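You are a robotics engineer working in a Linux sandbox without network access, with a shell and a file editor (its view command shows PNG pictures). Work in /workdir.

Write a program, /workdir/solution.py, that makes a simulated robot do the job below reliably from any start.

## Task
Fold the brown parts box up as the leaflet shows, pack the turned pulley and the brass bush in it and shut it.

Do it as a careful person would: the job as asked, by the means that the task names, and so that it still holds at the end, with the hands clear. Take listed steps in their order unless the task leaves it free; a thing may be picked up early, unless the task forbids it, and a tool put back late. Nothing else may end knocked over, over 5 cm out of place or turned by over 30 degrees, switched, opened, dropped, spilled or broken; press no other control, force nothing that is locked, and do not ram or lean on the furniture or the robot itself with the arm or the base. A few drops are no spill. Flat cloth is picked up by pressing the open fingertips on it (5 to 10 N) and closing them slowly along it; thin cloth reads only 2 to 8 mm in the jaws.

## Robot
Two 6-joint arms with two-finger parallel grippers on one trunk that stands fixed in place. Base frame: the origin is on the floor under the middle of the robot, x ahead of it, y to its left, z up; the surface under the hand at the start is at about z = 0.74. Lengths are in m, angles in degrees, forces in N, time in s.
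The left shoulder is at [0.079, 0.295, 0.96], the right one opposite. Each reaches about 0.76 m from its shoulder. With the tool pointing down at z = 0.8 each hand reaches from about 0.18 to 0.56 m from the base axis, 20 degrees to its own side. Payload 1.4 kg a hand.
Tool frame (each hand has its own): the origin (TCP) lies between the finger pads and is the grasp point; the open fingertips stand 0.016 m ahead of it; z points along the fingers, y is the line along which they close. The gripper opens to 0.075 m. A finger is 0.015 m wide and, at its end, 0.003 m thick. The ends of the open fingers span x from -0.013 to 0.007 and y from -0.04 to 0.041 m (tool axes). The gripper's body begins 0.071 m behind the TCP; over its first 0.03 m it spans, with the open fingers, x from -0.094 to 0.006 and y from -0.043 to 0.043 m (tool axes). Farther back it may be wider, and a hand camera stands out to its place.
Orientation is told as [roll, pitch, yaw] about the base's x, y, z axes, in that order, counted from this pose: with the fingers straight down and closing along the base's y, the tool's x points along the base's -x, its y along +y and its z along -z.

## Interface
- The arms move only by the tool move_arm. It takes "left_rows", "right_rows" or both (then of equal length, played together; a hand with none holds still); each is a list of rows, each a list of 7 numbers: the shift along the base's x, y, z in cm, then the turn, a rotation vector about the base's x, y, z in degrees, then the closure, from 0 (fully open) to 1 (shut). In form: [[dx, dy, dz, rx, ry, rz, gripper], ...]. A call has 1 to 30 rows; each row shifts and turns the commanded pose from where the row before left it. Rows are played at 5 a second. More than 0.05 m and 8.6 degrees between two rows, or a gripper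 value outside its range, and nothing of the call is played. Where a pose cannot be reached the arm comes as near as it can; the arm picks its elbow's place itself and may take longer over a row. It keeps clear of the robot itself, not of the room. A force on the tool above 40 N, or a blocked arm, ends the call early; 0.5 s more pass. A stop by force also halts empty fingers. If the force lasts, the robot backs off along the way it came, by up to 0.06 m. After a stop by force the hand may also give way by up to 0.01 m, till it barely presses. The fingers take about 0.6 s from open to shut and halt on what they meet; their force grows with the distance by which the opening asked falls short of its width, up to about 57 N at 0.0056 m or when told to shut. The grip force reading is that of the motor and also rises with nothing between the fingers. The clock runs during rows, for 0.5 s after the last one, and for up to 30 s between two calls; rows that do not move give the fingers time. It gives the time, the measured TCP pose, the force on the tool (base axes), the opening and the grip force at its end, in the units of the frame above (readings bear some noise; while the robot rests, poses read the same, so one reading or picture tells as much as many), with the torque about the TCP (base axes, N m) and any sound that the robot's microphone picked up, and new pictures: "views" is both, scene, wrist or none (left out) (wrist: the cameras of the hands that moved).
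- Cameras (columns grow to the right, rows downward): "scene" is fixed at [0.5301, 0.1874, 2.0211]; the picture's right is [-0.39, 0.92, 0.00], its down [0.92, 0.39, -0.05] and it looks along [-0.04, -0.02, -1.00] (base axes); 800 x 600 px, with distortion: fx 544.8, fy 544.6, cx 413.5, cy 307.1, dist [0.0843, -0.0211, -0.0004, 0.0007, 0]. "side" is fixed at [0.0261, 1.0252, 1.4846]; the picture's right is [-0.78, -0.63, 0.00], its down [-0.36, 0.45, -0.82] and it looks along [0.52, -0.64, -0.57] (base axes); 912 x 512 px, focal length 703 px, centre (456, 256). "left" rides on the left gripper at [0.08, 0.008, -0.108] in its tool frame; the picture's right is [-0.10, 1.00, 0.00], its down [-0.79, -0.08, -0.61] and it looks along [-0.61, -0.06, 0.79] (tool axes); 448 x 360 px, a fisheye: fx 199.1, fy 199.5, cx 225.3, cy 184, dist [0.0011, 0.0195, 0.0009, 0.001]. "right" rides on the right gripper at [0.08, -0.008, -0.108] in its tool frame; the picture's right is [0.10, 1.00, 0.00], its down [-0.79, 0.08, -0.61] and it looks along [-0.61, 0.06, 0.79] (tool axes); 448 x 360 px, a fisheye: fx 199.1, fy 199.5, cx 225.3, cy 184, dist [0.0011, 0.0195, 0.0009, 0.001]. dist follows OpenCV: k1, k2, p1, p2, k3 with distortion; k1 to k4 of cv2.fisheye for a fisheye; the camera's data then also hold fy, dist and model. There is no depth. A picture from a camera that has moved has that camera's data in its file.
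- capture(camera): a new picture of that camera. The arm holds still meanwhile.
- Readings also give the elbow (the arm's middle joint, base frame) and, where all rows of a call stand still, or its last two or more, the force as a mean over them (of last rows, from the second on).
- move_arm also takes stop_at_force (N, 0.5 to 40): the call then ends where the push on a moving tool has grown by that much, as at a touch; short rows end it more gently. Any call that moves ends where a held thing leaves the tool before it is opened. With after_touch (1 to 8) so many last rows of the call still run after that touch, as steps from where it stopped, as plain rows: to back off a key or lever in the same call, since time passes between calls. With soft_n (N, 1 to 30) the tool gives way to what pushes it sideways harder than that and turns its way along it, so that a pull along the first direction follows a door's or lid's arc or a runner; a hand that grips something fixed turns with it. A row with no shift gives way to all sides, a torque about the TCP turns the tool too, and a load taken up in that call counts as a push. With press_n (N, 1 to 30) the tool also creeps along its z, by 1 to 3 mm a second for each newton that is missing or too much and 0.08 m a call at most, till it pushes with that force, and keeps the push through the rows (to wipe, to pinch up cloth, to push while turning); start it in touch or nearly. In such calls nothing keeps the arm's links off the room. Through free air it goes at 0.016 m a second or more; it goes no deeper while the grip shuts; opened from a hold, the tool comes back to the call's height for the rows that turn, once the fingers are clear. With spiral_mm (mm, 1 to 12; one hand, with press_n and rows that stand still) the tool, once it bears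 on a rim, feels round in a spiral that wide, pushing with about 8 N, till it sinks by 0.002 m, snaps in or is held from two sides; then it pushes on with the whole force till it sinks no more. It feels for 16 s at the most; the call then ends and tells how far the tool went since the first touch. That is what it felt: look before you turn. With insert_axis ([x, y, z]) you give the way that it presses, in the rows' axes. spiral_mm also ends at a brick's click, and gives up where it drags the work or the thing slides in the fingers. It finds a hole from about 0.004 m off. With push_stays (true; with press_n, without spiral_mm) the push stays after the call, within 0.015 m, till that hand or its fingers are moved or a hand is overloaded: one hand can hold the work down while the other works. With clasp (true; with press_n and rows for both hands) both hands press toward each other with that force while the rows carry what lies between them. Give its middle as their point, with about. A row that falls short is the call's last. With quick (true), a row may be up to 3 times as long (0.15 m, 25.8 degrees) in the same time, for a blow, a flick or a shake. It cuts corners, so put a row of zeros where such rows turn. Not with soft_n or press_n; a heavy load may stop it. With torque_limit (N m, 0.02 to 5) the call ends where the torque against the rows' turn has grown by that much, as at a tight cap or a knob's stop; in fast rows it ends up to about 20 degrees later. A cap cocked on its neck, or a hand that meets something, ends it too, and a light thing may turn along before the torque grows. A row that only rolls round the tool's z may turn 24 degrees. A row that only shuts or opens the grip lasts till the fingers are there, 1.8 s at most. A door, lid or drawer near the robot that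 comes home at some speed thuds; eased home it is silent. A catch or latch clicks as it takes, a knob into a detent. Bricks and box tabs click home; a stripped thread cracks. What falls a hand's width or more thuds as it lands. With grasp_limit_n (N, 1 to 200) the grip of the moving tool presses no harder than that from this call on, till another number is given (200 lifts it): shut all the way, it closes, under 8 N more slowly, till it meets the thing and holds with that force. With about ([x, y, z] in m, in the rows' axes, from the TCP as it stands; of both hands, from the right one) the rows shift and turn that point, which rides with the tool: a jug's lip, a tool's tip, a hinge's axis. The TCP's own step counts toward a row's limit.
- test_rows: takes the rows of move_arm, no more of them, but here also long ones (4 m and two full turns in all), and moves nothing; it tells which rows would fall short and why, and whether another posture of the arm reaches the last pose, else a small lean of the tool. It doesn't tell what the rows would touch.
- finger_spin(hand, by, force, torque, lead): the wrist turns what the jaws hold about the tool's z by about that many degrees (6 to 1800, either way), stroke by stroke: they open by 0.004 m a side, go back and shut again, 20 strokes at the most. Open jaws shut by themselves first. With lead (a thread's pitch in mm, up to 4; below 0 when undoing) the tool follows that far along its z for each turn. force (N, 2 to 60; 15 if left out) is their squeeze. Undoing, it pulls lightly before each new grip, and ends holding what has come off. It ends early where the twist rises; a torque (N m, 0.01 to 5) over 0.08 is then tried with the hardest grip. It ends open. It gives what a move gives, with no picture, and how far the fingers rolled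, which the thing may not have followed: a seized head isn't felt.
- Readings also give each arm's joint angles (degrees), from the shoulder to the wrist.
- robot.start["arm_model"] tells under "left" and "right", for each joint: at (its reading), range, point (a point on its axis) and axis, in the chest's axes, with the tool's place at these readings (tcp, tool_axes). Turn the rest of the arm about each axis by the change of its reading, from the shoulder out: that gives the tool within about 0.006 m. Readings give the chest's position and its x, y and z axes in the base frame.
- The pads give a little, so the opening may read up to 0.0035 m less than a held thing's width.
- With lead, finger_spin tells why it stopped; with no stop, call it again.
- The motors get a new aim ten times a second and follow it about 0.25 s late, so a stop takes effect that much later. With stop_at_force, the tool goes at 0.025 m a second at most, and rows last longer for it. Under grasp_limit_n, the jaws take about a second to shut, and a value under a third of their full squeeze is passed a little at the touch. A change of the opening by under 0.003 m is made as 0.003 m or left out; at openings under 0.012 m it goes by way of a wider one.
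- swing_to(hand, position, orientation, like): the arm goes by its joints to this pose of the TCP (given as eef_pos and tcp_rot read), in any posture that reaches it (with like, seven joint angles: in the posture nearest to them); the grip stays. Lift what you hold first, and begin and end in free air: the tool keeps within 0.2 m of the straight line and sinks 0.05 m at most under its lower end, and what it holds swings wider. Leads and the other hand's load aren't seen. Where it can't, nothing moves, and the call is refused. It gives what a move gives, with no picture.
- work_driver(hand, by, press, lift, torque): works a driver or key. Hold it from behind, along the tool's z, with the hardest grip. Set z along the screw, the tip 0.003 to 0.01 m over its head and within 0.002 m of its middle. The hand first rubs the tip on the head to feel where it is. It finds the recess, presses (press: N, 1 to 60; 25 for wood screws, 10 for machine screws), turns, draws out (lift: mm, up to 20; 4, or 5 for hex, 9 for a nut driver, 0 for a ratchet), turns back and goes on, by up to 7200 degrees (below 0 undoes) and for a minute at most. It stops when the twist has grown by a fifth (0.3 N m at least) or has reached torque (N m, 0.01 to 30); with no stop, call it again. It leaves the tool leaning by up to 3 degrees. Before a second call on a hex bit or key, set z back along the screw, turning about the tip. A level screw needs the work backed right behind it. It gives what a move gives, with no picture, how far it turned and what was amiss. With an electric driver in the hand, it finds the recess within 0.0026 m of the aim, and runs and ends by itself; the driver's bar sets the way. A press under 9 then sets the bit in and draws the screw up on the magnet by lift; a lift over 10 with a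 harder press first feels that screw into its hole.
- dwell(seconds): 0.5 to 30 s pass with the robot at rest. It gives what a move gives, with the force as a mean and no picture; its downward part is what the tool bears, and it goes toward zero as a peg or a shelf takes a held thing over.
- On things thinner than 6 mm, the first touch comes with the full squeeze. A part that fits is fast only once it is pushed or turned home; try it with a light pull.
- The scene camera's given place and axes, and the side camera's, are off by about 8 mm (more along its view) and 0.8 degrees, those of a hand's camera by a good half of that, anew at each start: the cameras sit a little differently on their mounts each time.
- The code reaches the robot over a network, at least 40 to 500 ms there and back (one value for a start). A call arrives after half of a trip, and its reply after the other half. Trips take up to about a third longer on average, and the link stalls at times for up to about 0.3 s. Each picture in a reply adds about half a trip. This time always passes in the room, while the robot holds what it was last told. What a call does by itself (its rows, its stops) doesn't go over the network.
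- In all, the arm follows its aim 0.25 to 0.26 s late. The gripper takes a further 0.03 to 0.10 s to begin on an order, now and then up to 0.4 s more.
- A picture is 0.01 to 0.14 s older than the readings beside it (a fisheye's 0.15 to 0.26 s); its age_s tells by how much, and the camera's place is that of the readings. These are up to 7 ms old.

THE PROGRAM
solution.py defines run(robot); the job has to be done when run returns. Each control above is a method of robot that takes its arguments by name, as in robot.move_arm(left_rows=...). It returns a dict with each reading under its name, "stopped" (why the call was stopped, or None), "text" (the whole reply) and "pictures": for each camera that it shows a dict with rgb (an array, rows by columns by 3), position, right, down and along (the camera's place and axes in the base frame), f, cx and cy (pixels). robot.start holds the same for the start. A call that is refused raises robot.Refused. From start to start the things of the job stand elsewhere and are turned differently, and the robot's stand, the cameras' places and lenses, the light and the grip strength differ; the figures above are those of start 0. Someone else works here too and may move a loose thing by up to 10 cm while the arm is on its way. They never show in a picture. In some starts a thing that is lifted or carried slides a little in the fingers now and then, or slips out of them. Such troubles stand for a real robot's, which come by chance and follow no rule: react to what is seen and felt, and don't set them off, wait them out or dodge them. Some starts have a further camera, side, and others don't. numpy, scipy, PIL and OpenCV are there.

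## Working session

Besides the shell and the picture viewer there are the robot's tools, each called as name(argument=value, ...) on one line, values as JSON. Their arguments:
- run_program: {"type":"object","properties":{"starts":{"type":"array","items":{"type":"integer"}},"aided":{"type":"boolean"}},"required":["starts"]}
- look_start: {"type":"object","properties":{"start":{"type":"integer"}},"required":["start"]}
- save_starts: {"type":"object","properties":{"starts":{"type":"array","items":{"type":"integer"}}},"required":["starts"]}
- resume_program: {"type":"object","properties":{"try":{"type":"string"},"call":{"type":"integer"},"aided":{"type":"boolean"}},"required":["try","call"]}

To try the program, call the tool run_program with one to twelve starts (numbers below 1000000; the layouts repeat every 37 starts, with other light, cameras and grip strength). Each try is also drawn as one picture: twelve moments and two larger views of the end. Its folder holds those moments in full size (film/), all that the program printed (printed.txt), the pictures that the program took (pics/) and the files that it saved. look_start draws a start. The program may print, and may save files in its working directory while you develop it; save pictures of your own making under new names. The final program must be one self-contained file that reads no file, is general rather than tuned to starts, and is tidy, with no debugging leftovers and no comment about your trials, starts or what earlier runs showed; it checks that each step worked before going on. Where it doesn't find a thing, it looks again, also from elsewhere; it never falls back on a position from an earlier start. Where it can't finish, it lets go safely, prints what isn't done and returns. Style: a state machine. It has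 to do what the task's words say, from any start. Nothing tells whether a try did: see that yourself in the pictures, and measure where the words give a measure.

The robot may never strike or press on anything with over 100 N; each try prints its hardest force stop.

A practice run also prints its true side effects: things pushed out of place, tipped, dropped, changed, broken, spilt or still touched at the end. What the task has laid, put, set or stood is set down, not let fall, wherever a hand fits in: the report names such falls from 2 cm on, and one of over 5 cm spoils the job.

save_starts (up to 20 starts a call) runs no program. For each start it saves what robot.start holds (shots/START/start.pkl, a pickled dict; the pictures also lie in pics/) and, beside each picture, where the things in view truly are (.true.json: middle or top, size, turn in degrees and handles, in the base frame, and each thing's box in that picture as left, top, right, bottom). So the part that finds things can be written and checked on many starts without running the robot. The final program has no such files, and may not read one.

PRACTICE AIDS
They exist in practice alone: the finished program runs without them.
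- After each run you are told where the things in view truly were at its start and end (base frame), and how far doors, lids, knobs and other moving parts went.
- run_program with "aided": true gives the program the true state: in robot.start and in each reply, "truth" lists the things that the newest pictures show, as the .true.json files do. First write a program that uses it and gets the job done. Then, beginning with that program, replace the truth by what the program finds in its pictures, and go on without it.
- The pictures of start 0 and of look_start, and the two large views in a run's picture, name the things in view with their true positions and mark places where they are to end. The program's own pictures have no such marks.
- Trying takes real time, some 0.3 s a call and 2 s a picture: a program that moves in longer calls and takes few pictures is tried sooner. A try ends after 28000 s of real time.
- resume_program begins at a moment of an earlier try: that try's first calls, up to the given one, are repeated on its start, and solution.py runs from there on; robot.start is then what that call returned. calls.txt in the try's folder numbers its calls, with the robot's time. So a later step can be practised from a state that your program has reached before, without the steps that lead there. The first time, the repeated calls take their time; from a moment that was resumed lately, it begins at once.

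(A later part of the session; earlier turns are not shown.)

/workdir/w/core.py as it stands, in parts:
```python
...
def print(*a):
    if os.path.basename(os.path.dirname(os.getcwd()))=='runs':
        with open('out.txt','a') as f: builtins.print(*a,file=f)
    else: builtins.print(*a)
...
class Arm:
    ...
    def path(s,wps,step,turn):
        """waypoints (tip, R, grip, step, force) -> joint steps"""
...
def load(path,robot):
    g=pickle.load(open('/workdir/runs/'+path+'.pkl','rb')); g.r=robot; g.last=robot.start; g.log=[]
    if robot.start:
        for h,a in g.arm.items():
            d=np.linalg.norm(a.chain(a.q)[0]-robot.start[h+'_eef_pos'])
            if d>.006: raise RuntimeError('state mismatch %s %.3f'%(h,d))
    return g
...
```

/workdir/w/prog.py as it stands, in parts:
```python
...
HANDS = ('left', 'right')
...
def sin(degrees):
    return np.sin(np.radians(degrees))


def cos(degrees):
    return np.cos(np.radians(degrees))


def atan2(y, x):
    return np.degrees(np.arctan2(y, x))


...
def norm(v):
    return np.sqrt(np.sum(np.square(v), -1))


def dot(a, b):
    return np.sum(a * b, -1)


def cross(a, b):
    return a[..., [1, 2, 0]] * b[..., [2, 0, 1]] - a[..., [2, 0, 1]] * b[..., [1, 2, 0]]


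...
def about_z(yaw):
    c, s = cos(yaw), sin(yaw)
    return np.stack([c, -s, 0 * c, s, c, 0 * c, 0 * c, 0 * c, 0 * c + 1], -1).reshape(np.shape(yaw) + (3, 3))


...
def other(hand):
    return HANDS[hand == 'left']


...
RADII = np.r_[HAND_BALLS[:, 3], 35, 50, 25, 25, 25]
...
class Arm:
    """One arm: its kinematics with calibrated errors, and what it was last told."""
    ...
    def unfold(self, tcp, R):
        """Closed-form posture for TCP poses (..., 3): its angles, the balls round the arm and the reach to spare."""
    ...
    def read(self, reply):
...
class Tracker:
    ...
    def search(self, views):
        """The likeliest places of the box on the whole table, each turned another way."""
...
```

```bash
cd /workdir && cp w/cfg.py w/cfg_coll.py && cp w/cfg_full.py w/cfg.py && cat w/cfg.py && python3 - <<'E'
import pickle,re,collections
D=pickle.load(open('runs/090_start0/coll2.pkl','rb'))
print(len(D))
C=collections.Counter(re.sub(r'[\d.]+','N',re.sub(r'(row \d+, )+','',d['text']))[:260] for d in D)
for k,v in C.most_common(14): print(v,repr(k))
for d in D[:3]: print(d['text'])
E
cat src/a_base.py | sed -n 1,210p
```

```text
TRACE='push_blank carry_box poke fold_over turn_ear pick set_down back_off raise_back_wall tuck seat_tabs'.split()
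PEEK='poke turn_ear fold_over raise_back_wall set_down seat_tabs tuck'.split()
CAM='scene'
MAXSET=3
1300
487 'every row is in reach'
77 'right hand would fall short: N, N, N, N, N, N, N (row N: the arm would meet the other arm; short by N m and N degrees; another posture of the arm reaches the last pose)'
65 'left hand would fall short: N, N, N, N, N, N (row N: the arm would meet the other arm; short by N m and N degrees; another posture of the arm reaches the last pose)'
64 'right hand would fall short: N, N, N, N, N, N (row N: the arm would meet the other arm; short by N m and N degrees; another posture of the arm reaches the last pose)'
64 'left hand would fall short: N, N, N, N, N, N, N (row N: the arm would meet the other arm; short by N m and N degrees; another posture of the arm reaches the last pose)'
62 'right hand would fall short: N, N, N, N, N, N, N, N (row N: the arm would meet the other arm; short by N m and N degrees; another posture of the arm reaches the last pose)'
61 'left hand would fall short: N, N, N, N, N, N, N, N (row N: the arm would meet the other arm; short by N m and N degrees; another posture of the arm reaches the last pose)'
44 'left hand would fall short: N, N, N, N, N (row N: the arm would meet the other arm; short by N m and N degrees; another posture of the arm reaches the last pose)'
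36 'right hand would fall short: N, N, N, N, N (row N: the arm would meet the other arm; short by N m and N degrees; another posture of the arm reaches the last pose)'
28 'right hand would fall short: N, N, N (row N: the arm would meet the other arm; short by N m and N degrees; another posture of the arm reaches the last pose)'
27 'left hand would fall short: N, N, N, N, N, N, N, N, N (row N: the arm would meet the other arm; short by N m and N degrees; another posture of the arm reaches the last pose)'
27 'right hand would fall short: N, N, N, N, N, N, N, N, N (row N: the arm would meet the other arm; short by N m and N degrees; another posture of the arm reaches the last pose)'
25 'right hand would fall short: N, N, N, N (row N: the arm would meet the other arm; short by N m and N degrees; another posture of the arm reaches the last pose)'
22 'left hand would fall short: N, N, N, N (row N: the arm would meet the other arm; short by N m and N degrees; another posture of the arm reaches the last pose)'
left hand would fall short: row 25, 26, 27, 28, 29 (row 25: the arm would meet the other arm; short by 0.006 m and 0.0 degrees; another posture of the arm reaches the last pose)
left hand would fall short: row 16, 17, 18, 19, 20, 21, 22, 23, 24, 25, 26, 27, 28, 29 (row 16: the arm would meet the other arm; short by 0.006 m and 0.0 degrees; another posture of the arm reaches the last pose)
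left hand would fall short: row 26, 27, 28, 29 (row 26: the arm would meet the other arm; short by 0.004 m and 0.0 degrees; another posture of the arm reaches the last pose)
"""Fold the brown parts box, pack the pulley and the bush in it and shut it.

Lengths are in mm, angles in degrees and forces in N. "World" is the robot's base frame with z counted from the
table top. The box frame lies in the middle of the box's bottom: X across it, Y toward the lid, Z up.
"""
from collections import Counter, namedtuple
from contextlib import suppress
from copy import copy
from itertools import product

import cv2
import numpy as np
from scipy import ndimage
from scipy.spatial import cKDTree

HANDS = ('left', 'right')
TABLE_TOP = np.array([0, 0, 740.])
X, Y, Z = np.eye(3)


class Setback(Exception):
    """A step did not work out and may be tried again."""


class NoWay(Setback):
    """A hand cannot get to a pose; it has not moved."""


class Dropped(Setback):
    """A part left the fingers."""


# ---------------------------------------------------------------- geometry

def vec(x, y, z=0.):
    return np.array([x, y, z], float)


def sin(degrees):
    return np.sin(np.radians(degrees))


def cos(degrees):
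    return np.cos(np.radians(degrees))


def atan2(y, x):
    return np.degrees(np.arctan2(y, x))


def wrap(degrees):
    return (degrees + 180) % 360 - 180


def norm(v):
    return np.sqrt(np.sum(np.square(v), -1))


def dot(a, b):
    return np.sum(a * b, -1)


def cross(a, b):
    return a[..., [1, 2, 0]] * b[..., [2, 0, 1]] - a[..., [2, 0, 1]] * b[..., [1, 2, 0]]


def rotation(turn):
    """The matrix of a rotation vector."""
    return cv2.Rodrigues(np.radians(turn))[0]


def turn_of(R):
    """The rotation vector of a matrix."""
    w = vec(R[2, 1] - R[1, 2], R[0, 2] - R[2, 0], R[1, 0] - R[0, 1]) / 2
    size = norm(w)
    if size < 1e-3:
        return np.degrees(w if np.trace(R) > 0 else cv2.Rodrigues(R)[0].ravel())
    return w / size * atan2(size, (np.trace(R) - 1) / 2)


def about_z(yaw):
    c, s = cos(yaw), sin(yaw)
    return np.stack([c, -s, 0 * c, s, c, 0 * c, 0 * c, 0 * c, 0 * c + 1], -1).reshape(np.shape(yaw) + (3, 3))


def nearest_rotation(M):
    u, _, v = np.linalg.svd(np.array(M, float))
    return u @ v


def placed(places, points):
    """Where points (n, 3) of the box frame are when the box is at places (..., 3), each x, y and yaw."""
    places = np.asarray(places)
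    return points @ about_z(places[..., 2]).swapaxes(-1, -2) + (places * (1, 1, 0))[..., None, :]


def distance(places, goal):
    """How far places are from a goal, with a degree counted as 2.5 mm."""
    offset = places - goal
    return np.hypot(norm(offset[..., :2]), 2.5 * wrap(offset[..., 2]))


def way_between(start, end, count):
    return start + np.linspace(0, 1, count)[:, None] * vec(*(end - start)[:2], wrap(end[2] - start[2]))


def grid(*axes):
    return np.stack(np.meshgrid(*axes, indexing='ij'), -1).reshape(-1, len(axes)).astype(float)


def span(half, step):
    return np.arange(-half, half + step / 2, step)


def sweep(start, end, step):
    """Even values from start to end that lie no more than a step apart."""
    return np.linspace(start, end, int(abs(end - start) / step) + 2)


def other(hand):
    return HANDS[hand == 'left']


# ---------------------------------------------------------------- the box

CARD = 3.
Panel = namedtuple('Panel', 'parent hinge out outline')


def die_cut():
    """The panels of the flat blank: parent, middle of the hinge, direction away from it and outline."""
    def whole(half):
        return half + [(-x, y) for x, y in half[::-1]]

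    panels = {
        'bottom': (None, (0, 0), (0, 1), whole([(91.5, -61.5), (91.5, 61.5)])),
        'front wall': ('bottom', (0, -61.5), (0, -1), whole([(93, -61.5), (93, -119.6)])),
        'wall top': ('front wall', (0, -119.6), (0, -1), whole([(89, -119.6), (89, -126.4)])),
        'inner wall': ('wall top', (0, -126.4), (0, -1), whole([
            (88.7, -126.4), (86, -183.6), (68, -183.6), (66, -187), (35, -187), (33, -183.6)])),
        'back wall': ('bottom', (0, 61.5), (0, 1), whole([(93, 61.5), (93, 119.6)])),
        'lid': ('back wall', (0, 119.6), (0, 1), whole([(87, 119.6), (87, 232.5)])),
        'flap': ('lid', (0, 232.5), (0, 1), whole([(82, 232.5), (70.5, 282.5)]))}
    ear = np.array([(94.7, 58.3), (147.7, 58.3), (147.7, 99.5), (137.6, 118.5), (94.7, 118.5)])
    side = np.array([(91.5, -58.3), (149.7, -58.3), (149.7, 58.3), (91.5, 58.3)])
    wing = np.array([(87, 125.2), (97.4, 128.1), (108.8, 135.7), (121, 151.3), (131.1, 169.4), (136.8, 183.5),
                     (136.8, 207), (87, 226.2)])
    for name, sx in zip(HANDS, (-1, 1)):
        panels[name + ' side'] = 'bottom', (91.5 * sx, 0), (sx, 0), side * (sx, 1)
        panels[name + ' wing'] = 'lid', (87 * sx, 191), (sx, 0), wing * (sx, 1)
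        for end, sy in ('front', -1), ('back', 1):
            panels[f'{name} {end} ear'] = name + ' side', (121 * sx, 58.3 * sy), (0, sy), ear * (sx, sy)
    return {name: Panel(parent, vec(*hinge, CARD / 2), vec(*out), np.array(outline, float))
            for name, (parent, hinge, out, outline) in panels.items()}


PANELS = die_cut()
NAMES = list(PANELS)
BLANK_CORNER = np.array([-200, -240])
BLANK_MIDDLE = vec(0, 45)


def draw_blank():
    """A map of the flat blank with 1 mm cells that holds each panel's number, or -1."""
    cells = np.full((580, 400), -1, np.int32)
    for number, panel in enumerate(PANELS.values()):
        cv2.fillPoly(cells, [np.rint(panel.outline - BLANK_CORNER).astype(np.int32)], number)
    return cells


BLANK = draw_blank()
BLANK_DEPTH = ndimage.distance_transform_edt(ndimage.binary_closing(BLANK >= 0, iterations=2))


def on_blank(cells, points):
    """What a map of the flat blank holds at these points."""
    column, row = np.moveaxis(np.rint(points[..., :2] - BLANK_CORNER).astype(int), -1, 0)
    return cells[np.clip(row, 0, len(cells) - 1), np.clip(column, 0, cells.shape[1] - 1)]


def panel_frame(name, angles):
    """The rotation and shift that take a panel from the flat blank to its folded place."""
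    R, shift = np.eye(3), np.zeros(3)
    while name != 'bottom':
        panel = PANELS[name]
        if angles.get(name):
            fold = rotation(cross(panel.out, Z) * angles[name])
            R, shift = fold @ R, fold @ (shift - panel.hinge) + panel.hinge
        name = panel.parent
    return R, shift


def folded(name, points, angles):
    """Where points of a panel, given on the flat blank, are with the hinges at these angles."""
    R, shift = panel_frame(name, angles)
    return np.asarray(points, float) @ R.T + shift


def card_points(angles, step=20):
    """Points spread over the whole card."""
    flat = grid(np.linspace(-146, 146, 300 // step + 1), np.linspace(-182, 280, 470 // step + 1), [CARD / 2])
    owner = on_blank(BLANK, flat)
    return np.vstack([folded(name, flat[owner == number], angles) for number, name in enumerate(NAMES)])


def springs_back_to(held):
    """The angle at which a crease stays after it was held at a larger one."""
    return max(0., .65 * (held - 11.4))
```

```bash
cd /workdir && cat w/t20.py | head -30; cat w/collfit.py | head -60; ls shots | head -50; python3 -c "import torch" ; python3 -c "import jax"
```

```text
import sys,glob; sys.path.insert(0,'/workdir/w')
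from dbg import *
def cmd_joints(arm,pose):
    j=arm.joints_for(pose); tcp,R,axes,points=arm.chain(j)
    return j, j-arm.DROOP+(cross(axes,tcp+R@pose.point-points)@pose.force)/arm.STIFFNESS
def gaps(job,poses):
    B={k:[] for k in ('true','nominal','cmd')}
    for h,p in poses.items():
        a=job.arms[h]; j,c=cmd_joints(a,in_world(job.box.place,p))
        B['true'].append(a.unfold(*a.true(j)[:2])[1]); B['nominal'].append(a.unfold(*a.chain(j)[:2])[1]); B['cmd'].append(a.unfold(*a.chain(c)[:2])[1])
    out=[]
    for k,(l,r) in B.items():
        G=norm(l[:,None]-r[None])-RADII[:,None]-RADII; i=np.unravel_index(G.argmin(),G.shape); out.append('%s %.0f %s'%(k,G.min(),tuple(map(int,i))))
    return '  '.join(out)
if __name__=='__main__':
  for p in sys.argv[1:]:
    job,state,_=pickle.load(open('runs/'+p+'.pkl','rb')); print(p,state,job.box.place.round(),{h:a.errors[:6].round(1).tolist() for h,a in job.arms.items()})
    for sx,sy,flip,ang in (-1,-1,1,140),(-1,-1,1,84),(1,-1,-1,84):
        for lift in 0,55:
            h=SIDE_NAME[sx]
            try: print(sx,sy,ang,lift,gaps(job,{h:ear_pinch(sx,sy,ang,flip,25,lift,side=90),other(h):ear_holder(sx,sy)._replace(force=-18*Z)}))
            except NoWay: print('noway')
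import sys; sys.path.insert(0,'/workdir/w')
from core import *
from scipy.optimize import least_squares
np.set_printoptions(precision=3,suppress=True,linewidth=200)
s=pickle.load(open('/workdir/shots/10/start.pkl','rb')); arm={h:Arm(h,s) for h in SIDES}
L=pickle.load(open('/workdir/runs/023_start10/coll.pkl','rb'))
def fr(h,q):
    p,R,A_,P=arm[h].chain(q); return p,R,P
def edge(o):
    k=o['k']; qs=o['qs']
    f=np.clip(max(o['short'][0]/.01,o['short'][1]/57*.15/.01),0,1.5)
    return qs[k-1][0]+(qs[k-2][0]-qs[k-1][0])*f
AA=[(fr(o['h'],edge(o)),fr(*list(o['Q'].items())[0]),o['gr']) for o in L if not o['body'] and o['why']=='the arm would meet the other arm' and 2<o['k']<30 and max(e for q,e in o['qs'])<1e-3]
BB=[(fr(o['h'],edge(o)),o['gr']) for o in L if o['body'] and o['why']=="the arm would meet the robot's body" and 2<o['k']<30 and max(e for q,e in o['qs'])<1e-3]
def st(F): return [np.array([f[i] for f in F]) for i in range(3)]
Fa,Fb,G=st([a[0] for a in AA]),st([a[1] for a in AA]),np.array([a[2] for a in AA]); Fc,Gc=st([b[0] for b in BB]),np.array([b[1] for b in BB])
# tool spheres x,y,z,r (y mirrored when nonzero); finger spheres follow opening
x0=np.array([[-.003,0,.005,.012],[-.025,.005,-.035,.022],[-.005,.03,-.08,.02],[-.08,.03,-.08,.02],[-.04,.035,-.085,.02],[-.044,0,-.13,.04],[.095,0,-.115,.02],[.04,0,-.12,.012],[-.044,0,-.165,.04],[-.08,0,-.15,.02],[0,0,0,.04],[0,0,0,.045],[.1,0,0,.04],[0,0,0,.03]]).ravel()
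def spheres(F,G,x):
    p,R,P=F; S=x.reshape(-1,4); C=[];r=[]
    for i,(a,b,c,d) in enumerate(S[:10]):
        for sg in ((1,-1) if i<5 else (1,)):
            y=sg*(b+(.0376*(1-G) if i<2 else 0*G)) if i<5 else 0*G
            C.append(p+R[:,:,0]*a+R[:,:,1]*y[:,None]+R[:,:,2]*c); r.append(d)
    e=P[:,4]-P[:,3]; f=P[:,3]-P[:,2]; e=e/np.linalg.norm(e,axis=1)[:,None]; y=np.cross(f,Z_); y/=np.linalg.norm(y,axis=1)[:,None]; n=np.cross(e,y)
    for k,o in ((10,4),(11,3),(12,4)): C.append(P[:,o]+e*S[k,0]*(1 if k<12 else .1)+n*S[k,2]); r.append(S[k,3])
    for t in (.15,.3,.5): C.append(P[:,3]-f*t); r.append(S[13,3])
    return np.stack(C,1),np.array(r)
Z_=np.array([0,0,1.])
x0[12*4+2]=.04; x0[10*4+2]=-.02
def dist(x):
    A_,r=spheres(Fa,G,x); B,_=spheres(Fb,G,x); return (np.linalg.norm(A_[:,:,None]-B[:,None],axis=3)-r[:,None]-r).reshape(len(G),-1)
def soft(d,T): m=d.min(1); return m-T*np.log(np.exp(-(d-m[:,None])/T).sum(1))
x=x0.copy()
for T in (.002,.0005):
    x=least_squares(lambda x:np.r_[soft(dist(x),T),(x-x0)*.2],x,loss='soft_l1',f_scale=.003).x
d=dist(x).min(1); print(len(d),np.percentile(d,[1,5,25,50,75,95,99])*1e3); print(x.reshape(-1,4))
C,r=spheres(Fc,Gc,x)
def bd(b):
    out=[]
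    for x1,z0,z1,y1 in b.reshape(-1,4):
        out.append(np.sqrt(np.maximum(C[...,0]-x1,0)**2+np.maximum(np.maximum(z0-C[...,2],C[...,2]-z1),0)**2+np.maximum(np.abs(C[...,1])-y1,0)**2)-r)
    return np.concatenate(out,1)
b0=np.array([.14,.7,.87,.4,.1,.9,1.3,.15]); b=b0.copy()
for T in (.004,.001): b=least_squares(lambda b:np.r_[soft(bd(b),T),(b-b0)*.02],b,loss='soft_l1',f_scale=.003).x
d=bd(b); print(len(d),np.percentile(d.min(1),[1,5,25,50,75,95,99])*1e3,b,np.bincount(d.argmin(1)))

d=dist(x); k=d.argmin(1); n=int(d.shape[1]**.5); print(np.bincount(np.r_[k//n,k%n]))
for gr in (0,.5,1): print(gr,np.percentile(d.min(1)[G==gr],[1,5,25,50,75,95,99])*1e3)
0
1
10
11
12
13
14
15
16
17
18
19
2
20
21
22
23
24
25
26
27
28
29
3
30
31
32
33
34
35
36
37
38
39
4
5
6
7
8
9Traceback (most recent call last):
  File "<string>", line 1, in <module>
    import torch
ModuleNotFoundError: No module named 'torch'
Traceback (most recent call last):
  File "<string>", line 1, in <module>
    import jax
ModuleNotFoundError: No module named 'jax'
```

```bash
cd /workdir && cat src/f_poses.py && cat src/g_plan.py
```

```text
# ---------------------------------------------------------------- poses at the box, in the box frame

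SIDE_NAME = {-1: 'left', 1: 'right'}
END_NAME = {-1: 'front', 1: 'back'}
WALL_UP, WALL_TOP, WALL_MIDDLE = 88, 61, -57.5


def pressing(x, y, turn, z=CARD):
    return Pose(vec(x, y, z), turn, 0)


def jaws(front, lean, opening, force=NO_FORCE, step=8):
    """Jaws that open along Y and point toward +Y by `lean`, with the front finger's tip at a point."""
    return Pose(front + vec(0, cos(lean), sin(lean)) * opening / 2, pointing(0, lean, Y), opening, force, step)


def pinch(name, point, along, angles, flip, opening=0, step=15):
    """The pads on both faces of a panel, at a point and pointing in a direction given on the flat blank."""
    R, shift = panel_frame(name, angles)
    y, z = flip * R[:, 2], R @ along
    return Pose(R @ vec(*point, CARD / 2) + shift, np.column_stack([cross(y, z), y, z]), opening, step=step)


def ear_pinch(sx, sy, angle, flip, opening=0, lift=0, side=WALL_UP):
    name = f'{SIDE_NAME[sx]} {END_NAME[sy]} ear'
    return pinch(name, (sx * (127 + lift), sy * 96.3), -sx * X, {name: angle, PANELS[name].parent: side}, flip, opening)


def ear_holder(sx, sy):
    return pressing(-55 * sx, 12 - 124 * sy, pointing(90 - 90 * sx, tilt=20))


def wall_pinch(sx, flip, opening=0, lift=0):
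    name = SIDE_NAME[sx] + ' side'
    return pinch(name, (sx * (128 + lift), 0), -sx * X, {name: 90}, flip, opening)


def flap_pinch(back_wall, flap, opening, out=0):
    angles = {'back wall': back_wall, 'flap': min(flap, 120 - back_wall)}
    along = vec(sin(15), -cos(15))
    return pinch('flap', (vec(0, 263) - out * along)[:2], along, angles, -1, opening, 12)


def lid_push(back_wall, lid, force=0., gap=0):
    """Shut fingers behind the lid, near its far end."""
    angles, turn = {'back wall': back_wall, 'lid': lid}, pointing(0, 38, -Y)
    _, along, across = panel_frame('lid', angles)[0].T
    inward = -turn[:, 2] if back_wall + lid < 52 else along
    at = folded('lid', vec(0, 232.5), angles) - 21 * inward - (2 + gap) * across
    drag = along * np.interp(back_wall, [30, 70], [2, 0]) * (force > 0)
    return Pose(np.maximum(at, (-np.inf, -np.inf, 2)), turn, 0, across * force - drag, 14)


class Fold:
    """Poses of one fingertip that raises a panel lying on the table about its hinge."""

    POKE_LEAN = 9

    def __init__(self, name, length, heading, holder, end, lean=25, tilt=0, jam=0, hinge=None, opening=37.6, crease=150,
                 thrust=9):
        self.opening, self.crease, self.thrust = opening, crease, thrust
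        self.name, self.length, self.heading, self.holder, self.end = name, length, heading, holder, end
        self.lean, self.tilt, self.jam, self.out = lean, tilt, jam, PANELS[name].out
        self.holding = 3 * self.out - 25 * Z
        self.hinge = vec(*PANELS[name].hinge[:2]) if hinge is None else hinge

    def ray(self, angle):
        return self.out * cos(angle) + Z * sin(angle)

    def polar(self, at):
        return np.hypot((at - self.hinge) @ self.out, at[2]), atan2(at[2], (at - self.hinge) @ self.out)

    def pose(self, at, lean, force=NO_FORCE, step=8, tilt=0):
        turn = pointing(self.heading, lean, -self.out, tilt)
        return Pose(at, turn, self.opening, force, step, pad_point(turn, self.out, self.opening))

    def beyond(self, distance, height, lean=POKE_LEAN, force=NO_FORCE, step=5):
        return self.pose(self.hinge + self.out * (self.length + distance) + Z * height, lean, force, step)

    def poke(self, angle, push, lift, grow=0):
        """The pad pressed against the cut edge, which it takes along by friction."""
        at = self.hinge + self.ray(angle) * (self.length + grow * angle / 60)
        lean = self.POKE_LEAN - .4 * max(0, angle - 30)
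        return self.pose(at, lean, lift * self.ray(angle + 90) - push * self.ray(angle), 6)

    def push(self, angle, start=9, load=1, gap=0):
        """The fingertip under the raised edge, then behind the panel."""
        along, across = self.ray(angle), self.ray(angle + 90)
        under = max(0, self.length * sin(min(start, 14)) - 1) / cos(self.lean)
        depth = np.interp(angle, [40, 80], [under, max(under, 12)])
        clear = CARD / 2 + gap + 3 * max(0, sin(angle - 90 + self.lean))
        at = self.hinge + Z * CARD / 2 + along * self.length - across * clear - depth * self.ray(max(angle, 90 - self.lean))
        bending = self.crease * np.radians(.4 * angle + 8) / (self.length - depth) * np.clip((angle - start) / 15, 0, 1)
        force = across * (bending + self.jam * max(0, angle - 131)) - along * np.interp(angle, [40, 70, 100], [5, 2, 0])
        return self.pose(at, self.lean, load * force, 8, self.tilt * np.interp(angle, [40, 100], [0, 1]))

    def key_poses(self):
        return [self.beyond(12, 0), self.beyond(8, 0, self.lean), self.push(90), self.push(self.end)]


SIDES = {SIDE_NAME[sx]: Fold(SIDE_NAME[sx] + ' side', 58.2, 90, pressing(-52 * sx, 0, pointing(90, 12, sx * X)), 150,
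                             jam=.5) for sx in (-1, 1)}
WINGS = {SIDE_NAME[sx]: Fold(SIDE_NAME[sx] + ' wing', 49.8, 90, pressing(-25 * sx, 180, pointing(90, 28, sx * X, 15)), 162,
                             lean=28, tilt=15) for sx in (-1, 1)}
FLAP = Fold('flap', 50, 0, pressing(0, 152, pointing(0, 25, Y)), 103, thrust=14)
INNER_WALL = Fold('inner wall', 60.6, 0, pressing(-15, 20, pointing(0, 15, -Y)), 85, hinge=vec(0, -123), thrust=11)
FRONT_WALL = Fold('front wall', 60, 0, INNER_WALL.holder, 86, lean=38, opening=0, crease=300)
ROLL_HOLDER = pressing(-25, 100, pointing(0, 15, -Y))
TOP_HOLDER = pressing(0, WALL_MIDDLE, pointing(0, 38, Y), WALL_TOP)
BACKSTOP = pressing(0, 62, pointing(0, 20, -Y), 0)


# Shut fingers under the inner wall that lift the front wall off the table with it.
CURL = [FRONT_WALL.pose(vec(0, y, z), FRONT_WALL.lean, vec(0, 3, 1) * load)
        for y, z, load in ((-132, 10, 0), (-127, 23, .5), (-122, 35, 1), (-116, 44, 1))]


def roll(front_wall, bend, lean, opening=None, load=1):
    """Jaws astride the front wall: the rear finger rolls the inner wall over, the front one backs the wall."""
    angles = {'front wall': front_wall, 'wall top': bend / 2, 'inner wall': bend / 2}
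    rear = folded('inner wall', vec(10, -161.4), angles)
    opening = opening or min(70, (rear[1] + 64.5) / cos(lean))
    force = panel_frame('inner wall', angles)[0][:, 2] * min(4, bend / 15 + 1) * load
    return jaws(rear - vec(0, cos(lean), sin(lean)) * opening, lean, opening, force, 6)


ROLL = [roll(*row) for row in (
    (50, 35, 30, 55), (60, 48, 30, 55), (68, 62, 30, 55), (74, 76, 30, 55), (80, 88, 30, 55),
    (85, 100, 30), (88, 112, 28), (90, 125, 24), (90, 140, 20), (90, 152, 14), (90, 162, 9), (90, 170, 5))]


def astride(height, opening, lean=0, force=NO_FORCE):
    """Jaws round the rolled front wall, the front finger against its outside."""
    return Pose(vec(10, -63.5 + max(opening, 11) / 2, height), pointing(0, lean, Y), opening, force, 4)


class Tuck:
    """Open jaws astride the flap's crease: the front tip bends the flap in, the rear one brings the lid down."""

    FLAP_ARM, LID_ARM, LID_LENGTH, LID_TORQUE = 30, 78, 113, 70

    def __init__(self, lid, flap):
        angles, give = {'back wall': 89, 'lid': lid, 'flap': flap}, vec(0, 2)
        self.front = folded('flap', vec(0, 232.5 + self.FLAP_ARM), angles) + give
        self.rear = folded('lid', vec(0, 119.6 + self.LID_ARM), angles) + give
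        _, self.along_flap, across_flap = panel_frame('flap', angles)[0].T
        self.across_lid, self.flap = panel_frame('lid', angles)[0][:, 2], flap
        push = np.interp(flap, [55, 70, 95, 120], [0, 55, 95, 105]) / self.FLAP_ARM
        self.on_flap = across_flap * push
        self.lacking = self.LID_TORQUE - push * (self.FLAP_ARM + self.LID_LENGTH * cos(flap))
        self.across_flap = across_flap

    def front_only(self, lean, opening, gap=0):
        force = self.on_flap + self.along_flap * self.lacking / (self.LID_LENGTH * sin(self.flap))
        return jaws(self.front - gap * self.across_flap, lean, opening, force * (gap == 0))

    def both(self):
        line = self.rear - self.front
        force = self.on_flap + self.across_lid * self.lacking / self.LID_ARM
        return jaws(self.front, atan2(line[2], line[1]), norm(line), force)

    def rear_only(self, lean, opening, force):
        return jaws(self.rear - vec(0, cos(lean), sin(lean)) * opening, lean, opening, force)


def part_slot(part, tilt):
    return Pose(part.slot + Z * (CARD + part.grip), pointing(0, tilt=tilt))


# ---------------------------------------------------------------- where to work

Station = namedtuple('Station', 'usual moments card')
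WALLED = {name: 90 for name in NAMES if name.endswith(('side', 'ear'))}
ROLLED = {'front wall': 90, 'wall top': 82, 'inner wall': 98}


def stations():
    """For each stage: the box's usual place, the hands' most awkward poses there and the room the card takes."""
    def both(worker, holder, poses):
        return [{worker: pose, other(worker): holder} for pose in poses]

    def folding(folds):
        return [moment for hand, fold in folds.items() for moment in both(hand, fold.holder, fold.key_poses())]

    def swept(angles):
        return np.vstack(placed(grid([0], [0], [-60, -40, -20, 0]), card_points(angles, 40)))

    grips = {-1: ((1, -20), (1, 0), (1, 70), (-1, 35), (-1, 140)), 1: ((1, -20), (1, 25), (1, 148))}
    ears = [moment for sx, sy in product((-1, 1), repeat=2) for moment in both(
        SIDE_NAME[sx], ear_holder(sx, sy), [ear_pinch(sx, sy, angle, sx * flip) for flip, angle in grips[sy]])]
    front = (both('right', INNER_WALL.holder, [INNER_WALL.beyond(15, 0), *FRONT_WALL.key_poses()[1:]])
             + both('right', ROLL_HOLDER, [ROLL[0], ROLL[7], astride(9, 0)]))
    lid = (folding({'left': FLAP}) + both('left', TOP_HOLDER, [
        flap_pinch(55, 55, 0), shifted(lid_push(10, 0), 0, 55, 0), lid_push(88, 40)])
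           + both('right', BACKSTOP, [Tuck(55, 116).both(), Tuck(90, 90).rear_only(0, 40, NO_FORCE)])
           + [{'right': part_slot(part, PACKING_TILT)} for part in PARTS])
    return {'sides': Station(vec(385, 0, -90), folding(SIDES), card_points({}, 40)),
            'ears': Station(vec(385, 0, -90), ears, card_points({'left side': 90, 'right side': 90}, 40)),
            'front': Station(vec(360, -60, 0), front, swept(WALLED)),
            'wings': Station(vec(285, 0, -90), folding(WINGS), card_points({**WALLED, **ROLLED}, 40)),
            'lid': Station(vec(355, -65, 0), lid, swept({**WALLED, **ROLLED}))}


STATIONS = stations()


def compose(places, offsets):
    """Places after moves that are given in the box frame."""
    return places + dot(about_z(places[..., 2]), offsets[..., None, :])


def push_choices():
    """Pushes of one fingertip on the flat blank's edge: the fingertip's way, and the blank's moves along it."""
    def covered(out, along):
        return on_blank(BLANK, RIM + out * RIM_OUT + along * cross(Z, RIM_OUT)) >= 0

    free = covered(-4, 11) & covered(-4, -11) & (norm(RIM_OUT) > 0)
    for out, along in product((6, 16, 30), (-12, 0, 12)):
        free &= ~covered(out, along)
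    ways, moves, gyration = [], [], 135
    for point, out in zip(RIM[free][::3] * (1, 1, 0), RIM_OUT[free][::3]):
        for slant, length in product((-12, 0, 12), (35, 70, 120, 170)):
            direction, lever = about_z(slant) @ -out, point - BLANK_MIDDLE
            rate = cross(lever, direction)[2] / gyration ** 2 + 1e-6
            pivot = BLANK_MIDDLE + cross(Z, direction) / rate
            turns = np.degrees(np.linspace(0, length, 5) * np.sign(rate) / norm(point - pivot))
            moves.append(pivot - about_z(turns) @ pivot + turns[:, None] * Z)
            ways.append([point + 20 * out, *placed(moves[-1], [point + 4 * out])[:, 0]])
    return np.array(ways), np.array(moves), RIM[free][::5]


class Planner:
    """Chooses places for the box and the parts, and ways to get them there."""

    OFFSETS = grid(span(140, 20), span(180, 20), span(50, 10))
    WAYS, MOVES, EDGE = push_choices()
    STANCES = [(hand, tilt, spin) for tilt in (0, 18, 35) for spin in (0, 65, -65) for hand in HANDS]

    def __init__(self, rig, room):
        self.rig, self.room = rig, room
        self.places = {}
        for name, station in STATIONS.items():
            places = station.usual + self.OFFSETS
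            self.places[name] = places[np.argmin(self.shortfall(name, places) + .04 * distance(self.OFFSETS, 0))]
        self.stances = np.zeros(room.SHAPE, int)
        for bit, (hand, tilt, spin) in enumerate(self.STANCES):
            self.stances |= (self.reach(hand, room.cells, tilt, spin) > 12).reshape(room.SHAPE) << bit

    def reach(self, hand, points, tilt, spin=0):
        """The margin of a hand that faces away from its shoulder with its tip at these points."""
        R = about_z(azimuth(self.rig.arms[hand], points)) @ rotation(-Y * tilt) @ pointing(spin)
        return self.rig.margin(hand, points - R @ TIP, R)[0]

    def margin(self, hand, pose, places):
        R = about_z(places[:, 2]) @ pose.turn
        return self.rig.margin(hand, placed(places, [pose.at])[:, 0] - R @ pose.point, R)

    def shortfall(self, name, places):
        """By how many mm a stage's work lacks room at each of these places."""
        station, reach, apart = STATIONS[name], np.inf, np.inf
        for moment in station.moments:
            margins, balls = zip(*(self.margin(hand, pose, places) for hand, pose in moment.items()))
            reach = np.minimum(reach, np.min(margins, 0))
            apart = np.minimum(apart, gap_between(*balls)) if len(balls) == 2 else apart
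        touched = [pose.at for moment in station.moments for pose in moment.values() if pose.at[2] < 8]
        footing = self.room.on_table(placed(places, touched + [vec(-30, 30), vec(30, 30)])).min(1)
        card = placed(places, station.card)
        trunk = (card[..., 0] - np.where(card[..., 2] > 15, TRUNK_FRONT, 90)).min(1)
        lacks = 12 - reach, 12 - apart, 25 - footing, 20 - self.room.from_leaflet(card).min(1), 15 - trunk
        return sum(np.maximum(lack, 0) for lack in lacks)

    def suits(self, name, place, lenience=0):
        here, there = self.shortfall(name, np.array([place, self.places[name]]))
        return here < there + 8 + 2 * lenience and distance(place, self.places[name]) < 35 + 6 * lenience

    def push(self, place, goal, parts):
        """The first of a row of pushes that takes the flat blank to a goal: stance, fingertip's way, next place."""
        def leeway(places):
            edge = placed(places, self.EDGE)
            room = [self.room.from_leaflet(edge) - 25, edge[..., 0] - 100, *(norm(edge - at) - 50 for at in parts)]
            return np.minimum(np.min(room, (0, -1)), self.room.on_table(placed(places, [BLANK_MIDDLE]))[..., 0] - 90)

        beam, firsts, best = place[None], None, (np.inf, None)
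        least = min(0, leeway(place) - 3)
        for depth in range(7):
            tips = placed(beam, self.WAYS.reshape(-1, 3)).reshape(len(beam), *self.WAYS.shape)
            stances = np.bitwise_and.reduce(self.room.lookup(self.stances, tips), -1)
            good = (stances > 0) & (self.room.on_table(tips).min(-1) > 15)
            for at in parts:
                good &= norm(tips - at).min(-1) > 55
            origin, choice = np.nonzero(good)
            places = compose(beam[origin, None], self.MOVES[choice][:, [2, 4]])
            cost = distance(places[:, 1], goal) + np.where(leeway(places).min(1) < least, np.inf, 0)
            order = np.argsort(cost)[:np.isfinite(cost).sum()]
            if not len(order):
                break
            keep = order[np.sort(np.unique(np.rint(places[order, 1] / (30, 30, 10)), True, axis=0)[1])[:25]]
            if firsts is None:
                openers = [(stances[0, k], tips[0, k], after) for k, after in zip(choice, places[:, 1])]
            beam, firsts = places[keep, 1], keep if firsts is None else firsts[origin[keep]]
            best = min(best, (cost[keep[0]] + 20 * depth, firsts[0]), key=lambda entry: entry[0])
            if cost[keep[0]] < 20:
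                break
        if best[1] is None:
            raise Setback('there is no way to push the blank')
        bits, way, after = openers[best[1]]
        return self.STANCES[int(bits & -bits).bit_length() - 1], way, after

    def carry(self, place, goal):
        """The grip on a side wall that takes the box farthest toward a goal, and the places on the way."""
        places = way_between(place, goal, int(distance(place, goal) / 12) + 2)
        best = None
        for hand, sx, flip in product(HANDS, (-1, 1), (1, -1)):
            margin = np.minimum(*(self.margin(hand, wall_pinch(sx, flip, lift=lift), places)[0] for lift in (0, 40)))
            count = np.cumprod(margin > 3).sum()
            if count > 1 and (best is None or (count, margin[:count].min()) > best[0]):
                best = (count, margin[:count].min()), (hand, sx, flip, places[:count])
        if best is None:
            raise Setback('no hand reaches a side of the box')
        return best[1]

    def work_area(self, place):
        """Points that the card or a fingertip will pass."""
        points = []
        for name, station in STATIONS.items():
            points += [*placed(way_between(place, self.places[name], 5), station.card),
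                       placed(self.places[name], [pose.at for moment in station.moments for pose in moment.values()])]
            place = self.places[name]
        return cKDTree(np.vstack(points) * (1, 1, 0))

    def spot(self, area, origin, tilt, others):
        """A place on the table where a part is out of the way."""
        cells = self.room.cells[(self.room.on_table(self.room.cells) > 40) & (self.room.cells[:, 0] > 210)]
        good = (self.reach('right', cells, tilt) > 12) & (self.reach('right', cells, PACKING_TILT) > 25)
        for at in others:
            good &= norm(cells - at) > 80
        cells = cells[good]
        if not len(cells):
            raise Setback('there is no room for the parts')
        return cells[np.argmax(np.minimum(area.query(cells)[0], 100) + np.minimum(self.room.on_table(cells), 70) / 2
                               - .04 * norm(cells - origin))]
```

```bash
cd /workdir && cat > w/cf2.py <<'E'
import sys,re,pickle; sys.path.insert(0,'/workdir/w')
import numpy as np, prog
from prog import *
np.set_printoptions(precision=0,suppress=True,linewidth=200)
s=pickle.load(open('/workdir/shots/0/start.pkl','rb')); arm={h:Arm(h,s) for h in HANDS}
D=pickle.load(open('/workdir/runs/090_start0/coll2.pkl','rb'))
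def frames(h,tcp,R):
    self=arm[h]
    along = R[..., 2]
    wrist = tcp + R @ self.WRIST_IN_TOOL
    az = atan2(wrist[..., 1] - self.root[1], wrist[..., 0] - self.root[0])
    outward, sideways = about_z(az)[..., 0], about_z(az)[..., 1]
    pitch = atan2(dot(along, outward), -along[..., 2])
    forward = outward * cos(pitch)[..., None] + Z * sin(pitch)[..., None]
    link = cross(forward, -sideways)
    knuckle, shoulder = wrist - self.WRIST * link, self.root + self.SHOULDER * outward
    line = knuckle - shoulder
    a, b, c = self.UPPER_ARM, self.FOREARM, np.clip(norm(line), 30, self.UPPER_ARM + self.FOREARM - .1)
    slope = atan2(line[..., 2], dot(line, outward))
    lower = slope - np.degrees(np.arccos((b * b + c * c - a * a) / (2 * b * c)))
    f=outward * cos(lower)[..., None] + Z * sin(lower)[..., None]
    F=[(tcp,R),(wrist,np.stack([forward,cross(along,forward),along],-1)),(knuckle,np.stack([forward,sideways,link],-1)),(knuckle,np.stack([f,sideways,cross(f,sideways)],-1))]
    return np.stack([p for p,_ in F]),np.stack([r for _,r in F])
hit,free=[],[]
for d in D:
    t=d['text']; m=d['mover']; R=d['T'][m][1]; o=other(m)
    mm=re.search(r'(\w+) hand would fall short: row (\d+)[^(]*\(row (\d+): ([^;]*); short by ([\d.]+) m and ([\d.]+)',t)
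    if t.startswith('every'): k=26
    elif mm and mm[1]==m and 'other arm' in mm[4] and int(mm[2])>5 and t.count('would fall')==1:
        k=int(mm[2])-4; step=d['way'][1]-d['way'][0]; sh=min(float(mm[5])*1e3,8)
        hit.append((frames(m,d['way'][k]-step*sh/6.5,R),frames(o,*d['T'][o]),d['grip'][m],d['grip'][o],m,d['way'][k]-step*sh/6.5,R,d['T'][o],d['station'],float(mm[5])))
    else: continue
    for j in ([k-1] if k==26 else [])+[k-4,k-8,k-13]:
        if j>=0: free.append((frames(m,d['way'][j],R),frames(o,*d['T'][o]),d['grip'][m],d['grip'][o],m,d['way'][j],R,d['T'][o],d['station']))
if __name__=='__main__':
    print(len(hit),len(free),Counter(h[9] for h in hit))
    def G(h): 
        b=arm[h[4]].unfold(h[5],h[6])[1]; c=arm[other(h[4])].unfold(*h[7])[1]; g=norm(b[:,None]-c[None])-RADII[:,None]-RADII
        return g.min(),tuple(sorted(map(int,np.unravel_index(g.argmin(),g.shape))))
    g=[G(h) for h in hit]; print(np.percentile([a for a,_ in g],[0,1,5,25,50,75,95,99,100]))
    for p,n in Counter(p for _,p in g).most_common(25): print(p,n,np.percentile([a for a,q in g if q==p],[0,25,50,75,100]))
    print('free',np.percentile([G(h)[0] for h in free],[0,1,5,25,50]))
E
python3 w/cf2.py
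```

```text
802 4304 Counter({0.005: 135, 0.007: 128, 0.004: 125, 0.008: 123, 0.006: 119, 0.009: 89, 0.003: 60, 0.01: 23})
[-16. -11.  -7.  -1.   4.   9.  29.  67.  96.]
(14, 15) 125 [-7. -4. -0.  5. 26.]
(5, 14) 122 [-7.  0.  7. 10. 31.]
(6, 14) 95 [-7.  1.  5.  8. 27.]
(5, 15) 52 [-7. -0.  4.  9. 21.]
(6, 15) 46 [-2.  1.  5.  7. 23.]
(14, 14) 39 [-11.  -5.  -2.   4.  12.]
(3, 14) 33 [-16.  -5.   2.   7.  17.]
(4, 14) 32 [-13.  -7.  -3.   8.  32.]
(14, 18) 30 [-3.  4. 22. 44. 73.]
(10, 14) 27 [-7. -2.  1.  4. 13.]
(13, 14) 18 [-13.  -1.   2.   6.  10.]
(3, 15) 17 [-10.  -0.   9.  15.  53.]
(14, 17) 13 [-2.  5.  7. 11. 15.]
(5, 6) 12 [-10.  -8.  -4.   2.   4.]
(4, 15) 11 [-6.  4. 10. 18. 21.]
(6, 18) 11 [ 8. 38. 64. 79. 96.]
(0, 5) 9 [ 2.  3.  6. 13. 30.]
(0, 4) 8 [-6. -0.  2.  5.  8.]
(9, 14) 8 [-9.  0.  2.  3.  4.]
(12, 14) 7 [-1. -0.  0.  5. 10.]
(5, 17) 6 [ 3. 10. 24. 32. 40.]
(0, 3) 6 [-4. -2.  2.  4.  6.]
(0, 6) 6 [-5.  1.  8. 11. 16.]
(5, 18) 6 [ 4.  8. 17. 56. 77.]
(0, 14) 5 [-3. 29. 30. 35. 36.]
free [-17.  -7.  -2.  14.  28.]
```

```bash
cd /workdir && cat > w/cf3.py <<'E'
from cf2 import *
from scipy.optimize import least_squares
# frame, x,y,z,r, mirrored
B=[(0,-2,0,8,6,0),(0,-37,10,-43,5,1),(0,6,66,-72,6,1),(0,-87,56,-66,10,1),(0,-48,43,-90,7,1),(0,-45,0,-155,32,0),(0,93,0,-126,9,0),(0,37,0,-123,6,0),(0,-45,0,-175,34,0),(0,-97,0,-112,6,0),
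   (0,-2,12,0,8,1),
   (2,68,0,70,35,0),(2,4,0,8,50,0),(2,30,0,70,35,0),
   (3,-38,0,0,25,0),(3,-76,0,0,25,0),(3,-126,0,0,25,0),(3,-170,0,0,30,0),(3,-215,0,0,35,0),(3,-252,0,0,40,0)]
fr=np.array([b[0] for b in B]); mir=np.array([b[5] for b in B],bool); x0=np.array([b[1:5] for b in B],float)
def stack(L,i): return np.array([l[i][0] for l in L]),np.array([l[i][1] for l in L])
def balls(F,x):
    S=x.reshape(-1,4).copy(); S[~mir,1]=0; S2=S[mir]*(1,-1,1,1); S=np.vstack([S,S2]); f=np.r_[fr,fr[mir]]
    return F[0][:,f]+np.einsum('nkij,kj->nki',F[1][:,f],S[:,:3]),S[:,3]
free=free[::2]
H=stack(hit,0),stack(hit,1); Fq=stack(free,0),stack(free,1)
def dist(P,x):
    a,r=balls(P[0],x); b,_=balls(P[1],x); a=a.astype(np.float32); b=b.astype(np.float32)
    d2=(a*a).sum(2)[:,:,None]+(b*b).sum(2)[:,None]-2*a@b.swapaxes(1,2)
    return (np.sqrt(np.maximum(d2,1))-r[:,None]-r).reshape(len(a),-1)
def soft(d,T): m=d.min(1); return m-T*np.log(np.exp(-(d-m[:,None])/T).sum(1))
x=x0.ravel().copy()
Fq=tuple(tuple(q[dist(Fq,x).min(1)<30] for q in P) for P in Fq); print(len(Fq[0][0]))
for T in (4,1):
    x=least_squares(lambda x:np.r_[soft(dist(H,x),T),np.minimum(soft(dist(Fq,x),T)-12,0)*.5,(x-x0.ravel())*.12],x,loss='soft_l1',f_scale=5,diff_step=None,jac=lambda x:np.array([(g(x+e*.5)-g(x-e*.5)) for g in [lambda x:np.r_[soft(dist(H,x),T),np.minimum(soft(dist(Fq,x),T)-12,0)*.5,(x-x0.ravel())*.12]] for e in np.eye(len(x))]).T,max_nfev=14).x
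    d=dist(H,x); print(np.percentile(d.min(1),[0,1,5,25,50,75,95,99,100]),np.percentile(dist(Fq,x).min(1),[0,1,5,25]))
k=d.argmin(1); n=int(d.shape[1]**.5); cnt=np.bincount(np.r_[k//n,k%n],minlength=n)
for b,s,c in zip(B,x.reshape(-1,4),cnt): print(b[0],s,c)
print(cnt[len(B):])
for i in np.argsort(-d.min(1))[:15]: print(d[i].min().round(),k[i]//n,k[i]%n,hit[i][2:5],hit[i][8:])
E
cd w && time python3 cf3.py
```

```text
1168
[-14.  -9.  -7.  -2.   1.   4.   9.  13.  19.] [-6. -2.  4. 12.]
[-12.  -8.  -6.  -2.   0.   3.   8.  11.  16.] [-9. -2.  5. 13.]
0 [-1. -0. 25. -5.] 1
0 [-42.  15. -45.  -7.] 0
0 [  2.  68. -54.   1.] 37
0 [-96.  61. -57.   2.] 123
0 [-60.  70. -51.   1.] 88
0 [ -49.    0. -159.   34.] 26
0 [  98.   -0. -116.    5.] 30
0 [  32.   -0. -113.    9.] 3
0 [ -37.    0. -199.   40.] 20
0 [ -95.    0. -104.    7.] 22
0 [-6. 54.  1.  1.] 10
2 [67. -0. 89. 32.] 356
2 [ 4.  0.  4. 50.] 217
2 [65. -0. 58. 35.] 364
3 [-56.   0.  14.  36.] 25
3 [-42.   0.  57.  27.] 11
3 [-106.    0.   27.   35.] 23
3 [-228.   -0.   38.   82.] 35
3 [-215.    0.    0.   35.] 0
3 [-288.   -0.    6.   82.] 1
[  0  32 118  46  16]
16.0 3 12 (1.0, 1.0, 'right') ('front', 0.008)
14.0 6 12 (0.4, 0.4, 'left') ('ears', 0.008)
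13.0 4 11 (0.4, 0.4, 'right') ('front', 0.006)
13.0 11 11 (1.0, 0.6, 'left') ('wings', 0.004)
13.0 24 13 (0.6, 1.0, 'left') ('ears', 0.009)
12.0 22 13 (1.0, 1.0, 'left') ('ears', 0.006)
12.0 4 13 (1.0, 1.0, 'right') ('front', 0.006)
11.0 13 13 (1.0, 1.0, 'right') ('lid', 0.007)
11.0 11 3 (0.6, 1.0, 'left') ('ears', 0.009)
11.0 13 3 (0.6, 1.0, 'left') ('lid', 0.004)
10.0 2 11 (0.6, 0.6, 'right') ('ears', 0.004)
10.0 11 11 (0.6, 0.4, 'right') ('sides', 0.008)
10.0 21 13 (0.6, 1.0, 'left') ('ears', 0.005)
10.0 11 22 (1.0, 1.0, 'right') ('ears', 0.006)
10.0 11 2 (1.0, 0.6, 'left') ('sides', 0.005)
real	1m2.545s
user	1m3.928s
sys	0m1.040s
```

```bash
cd /workdir && python3 - <<'E'
import re
s=open('w/cf3.py').read()
a=s.index('B=['); b=s.index('fr=np')
s=s[:a]+'''B=[(0,-2,0,8,6,0),(0,-37,10,-43,5,1),(0,2,66,-58,5,1),(0,-92,58,-60,6,1),(0,-58,66,-55,5,1),(0,-48,0,-158,33,0),(0,95,0,-120,7,0),(0,35,0,-118,7,0),(0,-37,0,-195,38,0),(0,-95,0,-106,6,0),
   (2,67,0,88,30,0),(2,4,0,4,50,0),(2,65,0,58,33,0),
   (3,-50,0,35,34,0),(3,-106,0,30,35,0),(3,-165,0,35,45,0),(3,-230,0,38,80,0)]
'''+s[b:]
s=s.replace('(x-x0.ravel())*.12','((x.reshape(-1,4)-x0)*np.where(fr[:,None]==0,(.2,.2,.2,3),.15)).ravel()')
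open('w/cf4.py','w').write(s)
E
cd w && time python3 cf4.py; cd ..; grep -n "def gap" -A12 src/c_view.py; grep -n "balls\|RADII\|\.apart(" src/[c-j]*.py
```

```text
1238
[-12.  -8.  -5.  -1.   1.   5.   9.  16.  30.] [-9. -1.  5. 13.]
[-12.  -9.  -6.  -2.   0.   3.   8.  15.  29.] [-8. -1.  4. 12.]
0 [-10.   0.  41.   3.] 9
0 [-44.   7. -51.   3.] 0
0 [ -3.  69. -47.   3.] 52
0 [-98.  59. -60.   2.] 102
0 [-70.  70. -55.   2.] 104
0 [ -49.   -0. -157.   34.] 21
0 [  97.    0. -117.    6.] 30
0 [  32.   -0. -120.    7.] 3
0 [ -35.   -0. -198.   39.] 15
0 [ -95.   -0. -104.    7.] 19
2 [66.  0. 87. 33.] 367
2 [ 3. -0.  2. 50.] 229
2 [63.  0. 55. 36.] 346
3 [-51.  -0.  19.  38.] 34
3 [-105.   -0.   29.   36.] 25
3 [-227.    0.   40.   76.] 0
3 [-229.    0.   42.   83.] 37
[ 0 51 92 68]
29.0 18 12 (1.0, 0.4, 'left') ('lid', 0.003)
28.0 20 11 (0.4, 1.0, 'left') ('ears', 0.004)
21.0 18 12 (0.6, 1.0, 'left') ('ears', 0.009)
20.0 3 11 (1.0, 0.6, 'right') ('ears', 0.008)
17.0 0 10 (1.0, 1.0, 'right') ('front', 0.004)
16.0 12 2 (0.4, 0.4, 'left') ('lid', 0.005)
16.0 2 10 (0.6, 0.6, 'right') ('ears', 0.004)
16.0 10 0 (0.4, 1.0, 'right') ('lid', 0.004)
15.0 18 13 (1.0, 0.4, 'left') ('lid', 0.005)
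15.0 4 12 (1.0, 1.0, 'right') ('front', 0.006)
14.0 2 10 (0.4, 0.4, 'right') ('front', 0.006)
14.0 12 18 (1.0, 0.4, 'right') ('lid', 0.003)
14.0 12 18 (1.0, 1.0, 'right') ('wings', 0.003)
14.0 3 12 (1.0, 1.0, 'right') ('front', 0.008)
13.0 19 16 (0.6, 0.6, 'right') ('ears', 0.005)
src/d_track.py:177:    def gap(self, balls):
src/d_track.py:178:        return (self.from_leaflet(balls) - RADII).min(-1)
src/e_rig.py:88:        """How many mm TCP poses are from the arm's limits, the trunk and the leaflet; and the balls round the arm."""
src/e_rig.py:89:        _, balls, margin = self.arms[hand].posture(tcp, R)
src/e_rig.py:90:        return np.minimum(margin, self.room.gap(balls) - 10), balls
src/e_rig.py:95:    def partner_balls(self, hand):
src/e_rig.py:100:        balls = self.margin(hand, pose.at - pose.turn @ pose.point, pose.turn)[1]
src/e_rig.py:101:        return gap_between(balls, self.partner_balls(hand))
src/e_rig.py:106:        margin, balls = self.margin(hand, tcp, R)
src/e_rig.py:107:        apart = gap_between(balls, self.partner_balls(hand))
src/e_rig.py:109:        lowest = np.concatenate([tips, balls[:, 1:9], balls[:, 10:12]], 1)
src/g_plan.py:93:            margins, balls = zip(*(self.margin(hand, pose, places) for hand, pose in moment.items()))
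src/g_plan.py:95:            apart = np.minimum(apart, gap_between(*balls)) if len(balls) == 2 else apart
src/h_hands.py:48:                if self.rig.margin_of(hand, pose) > 15 and self.rig.apart(hand, pose) > 15:
real	0m43.161s
user	0m36.335s
sys	0m9.003s
```

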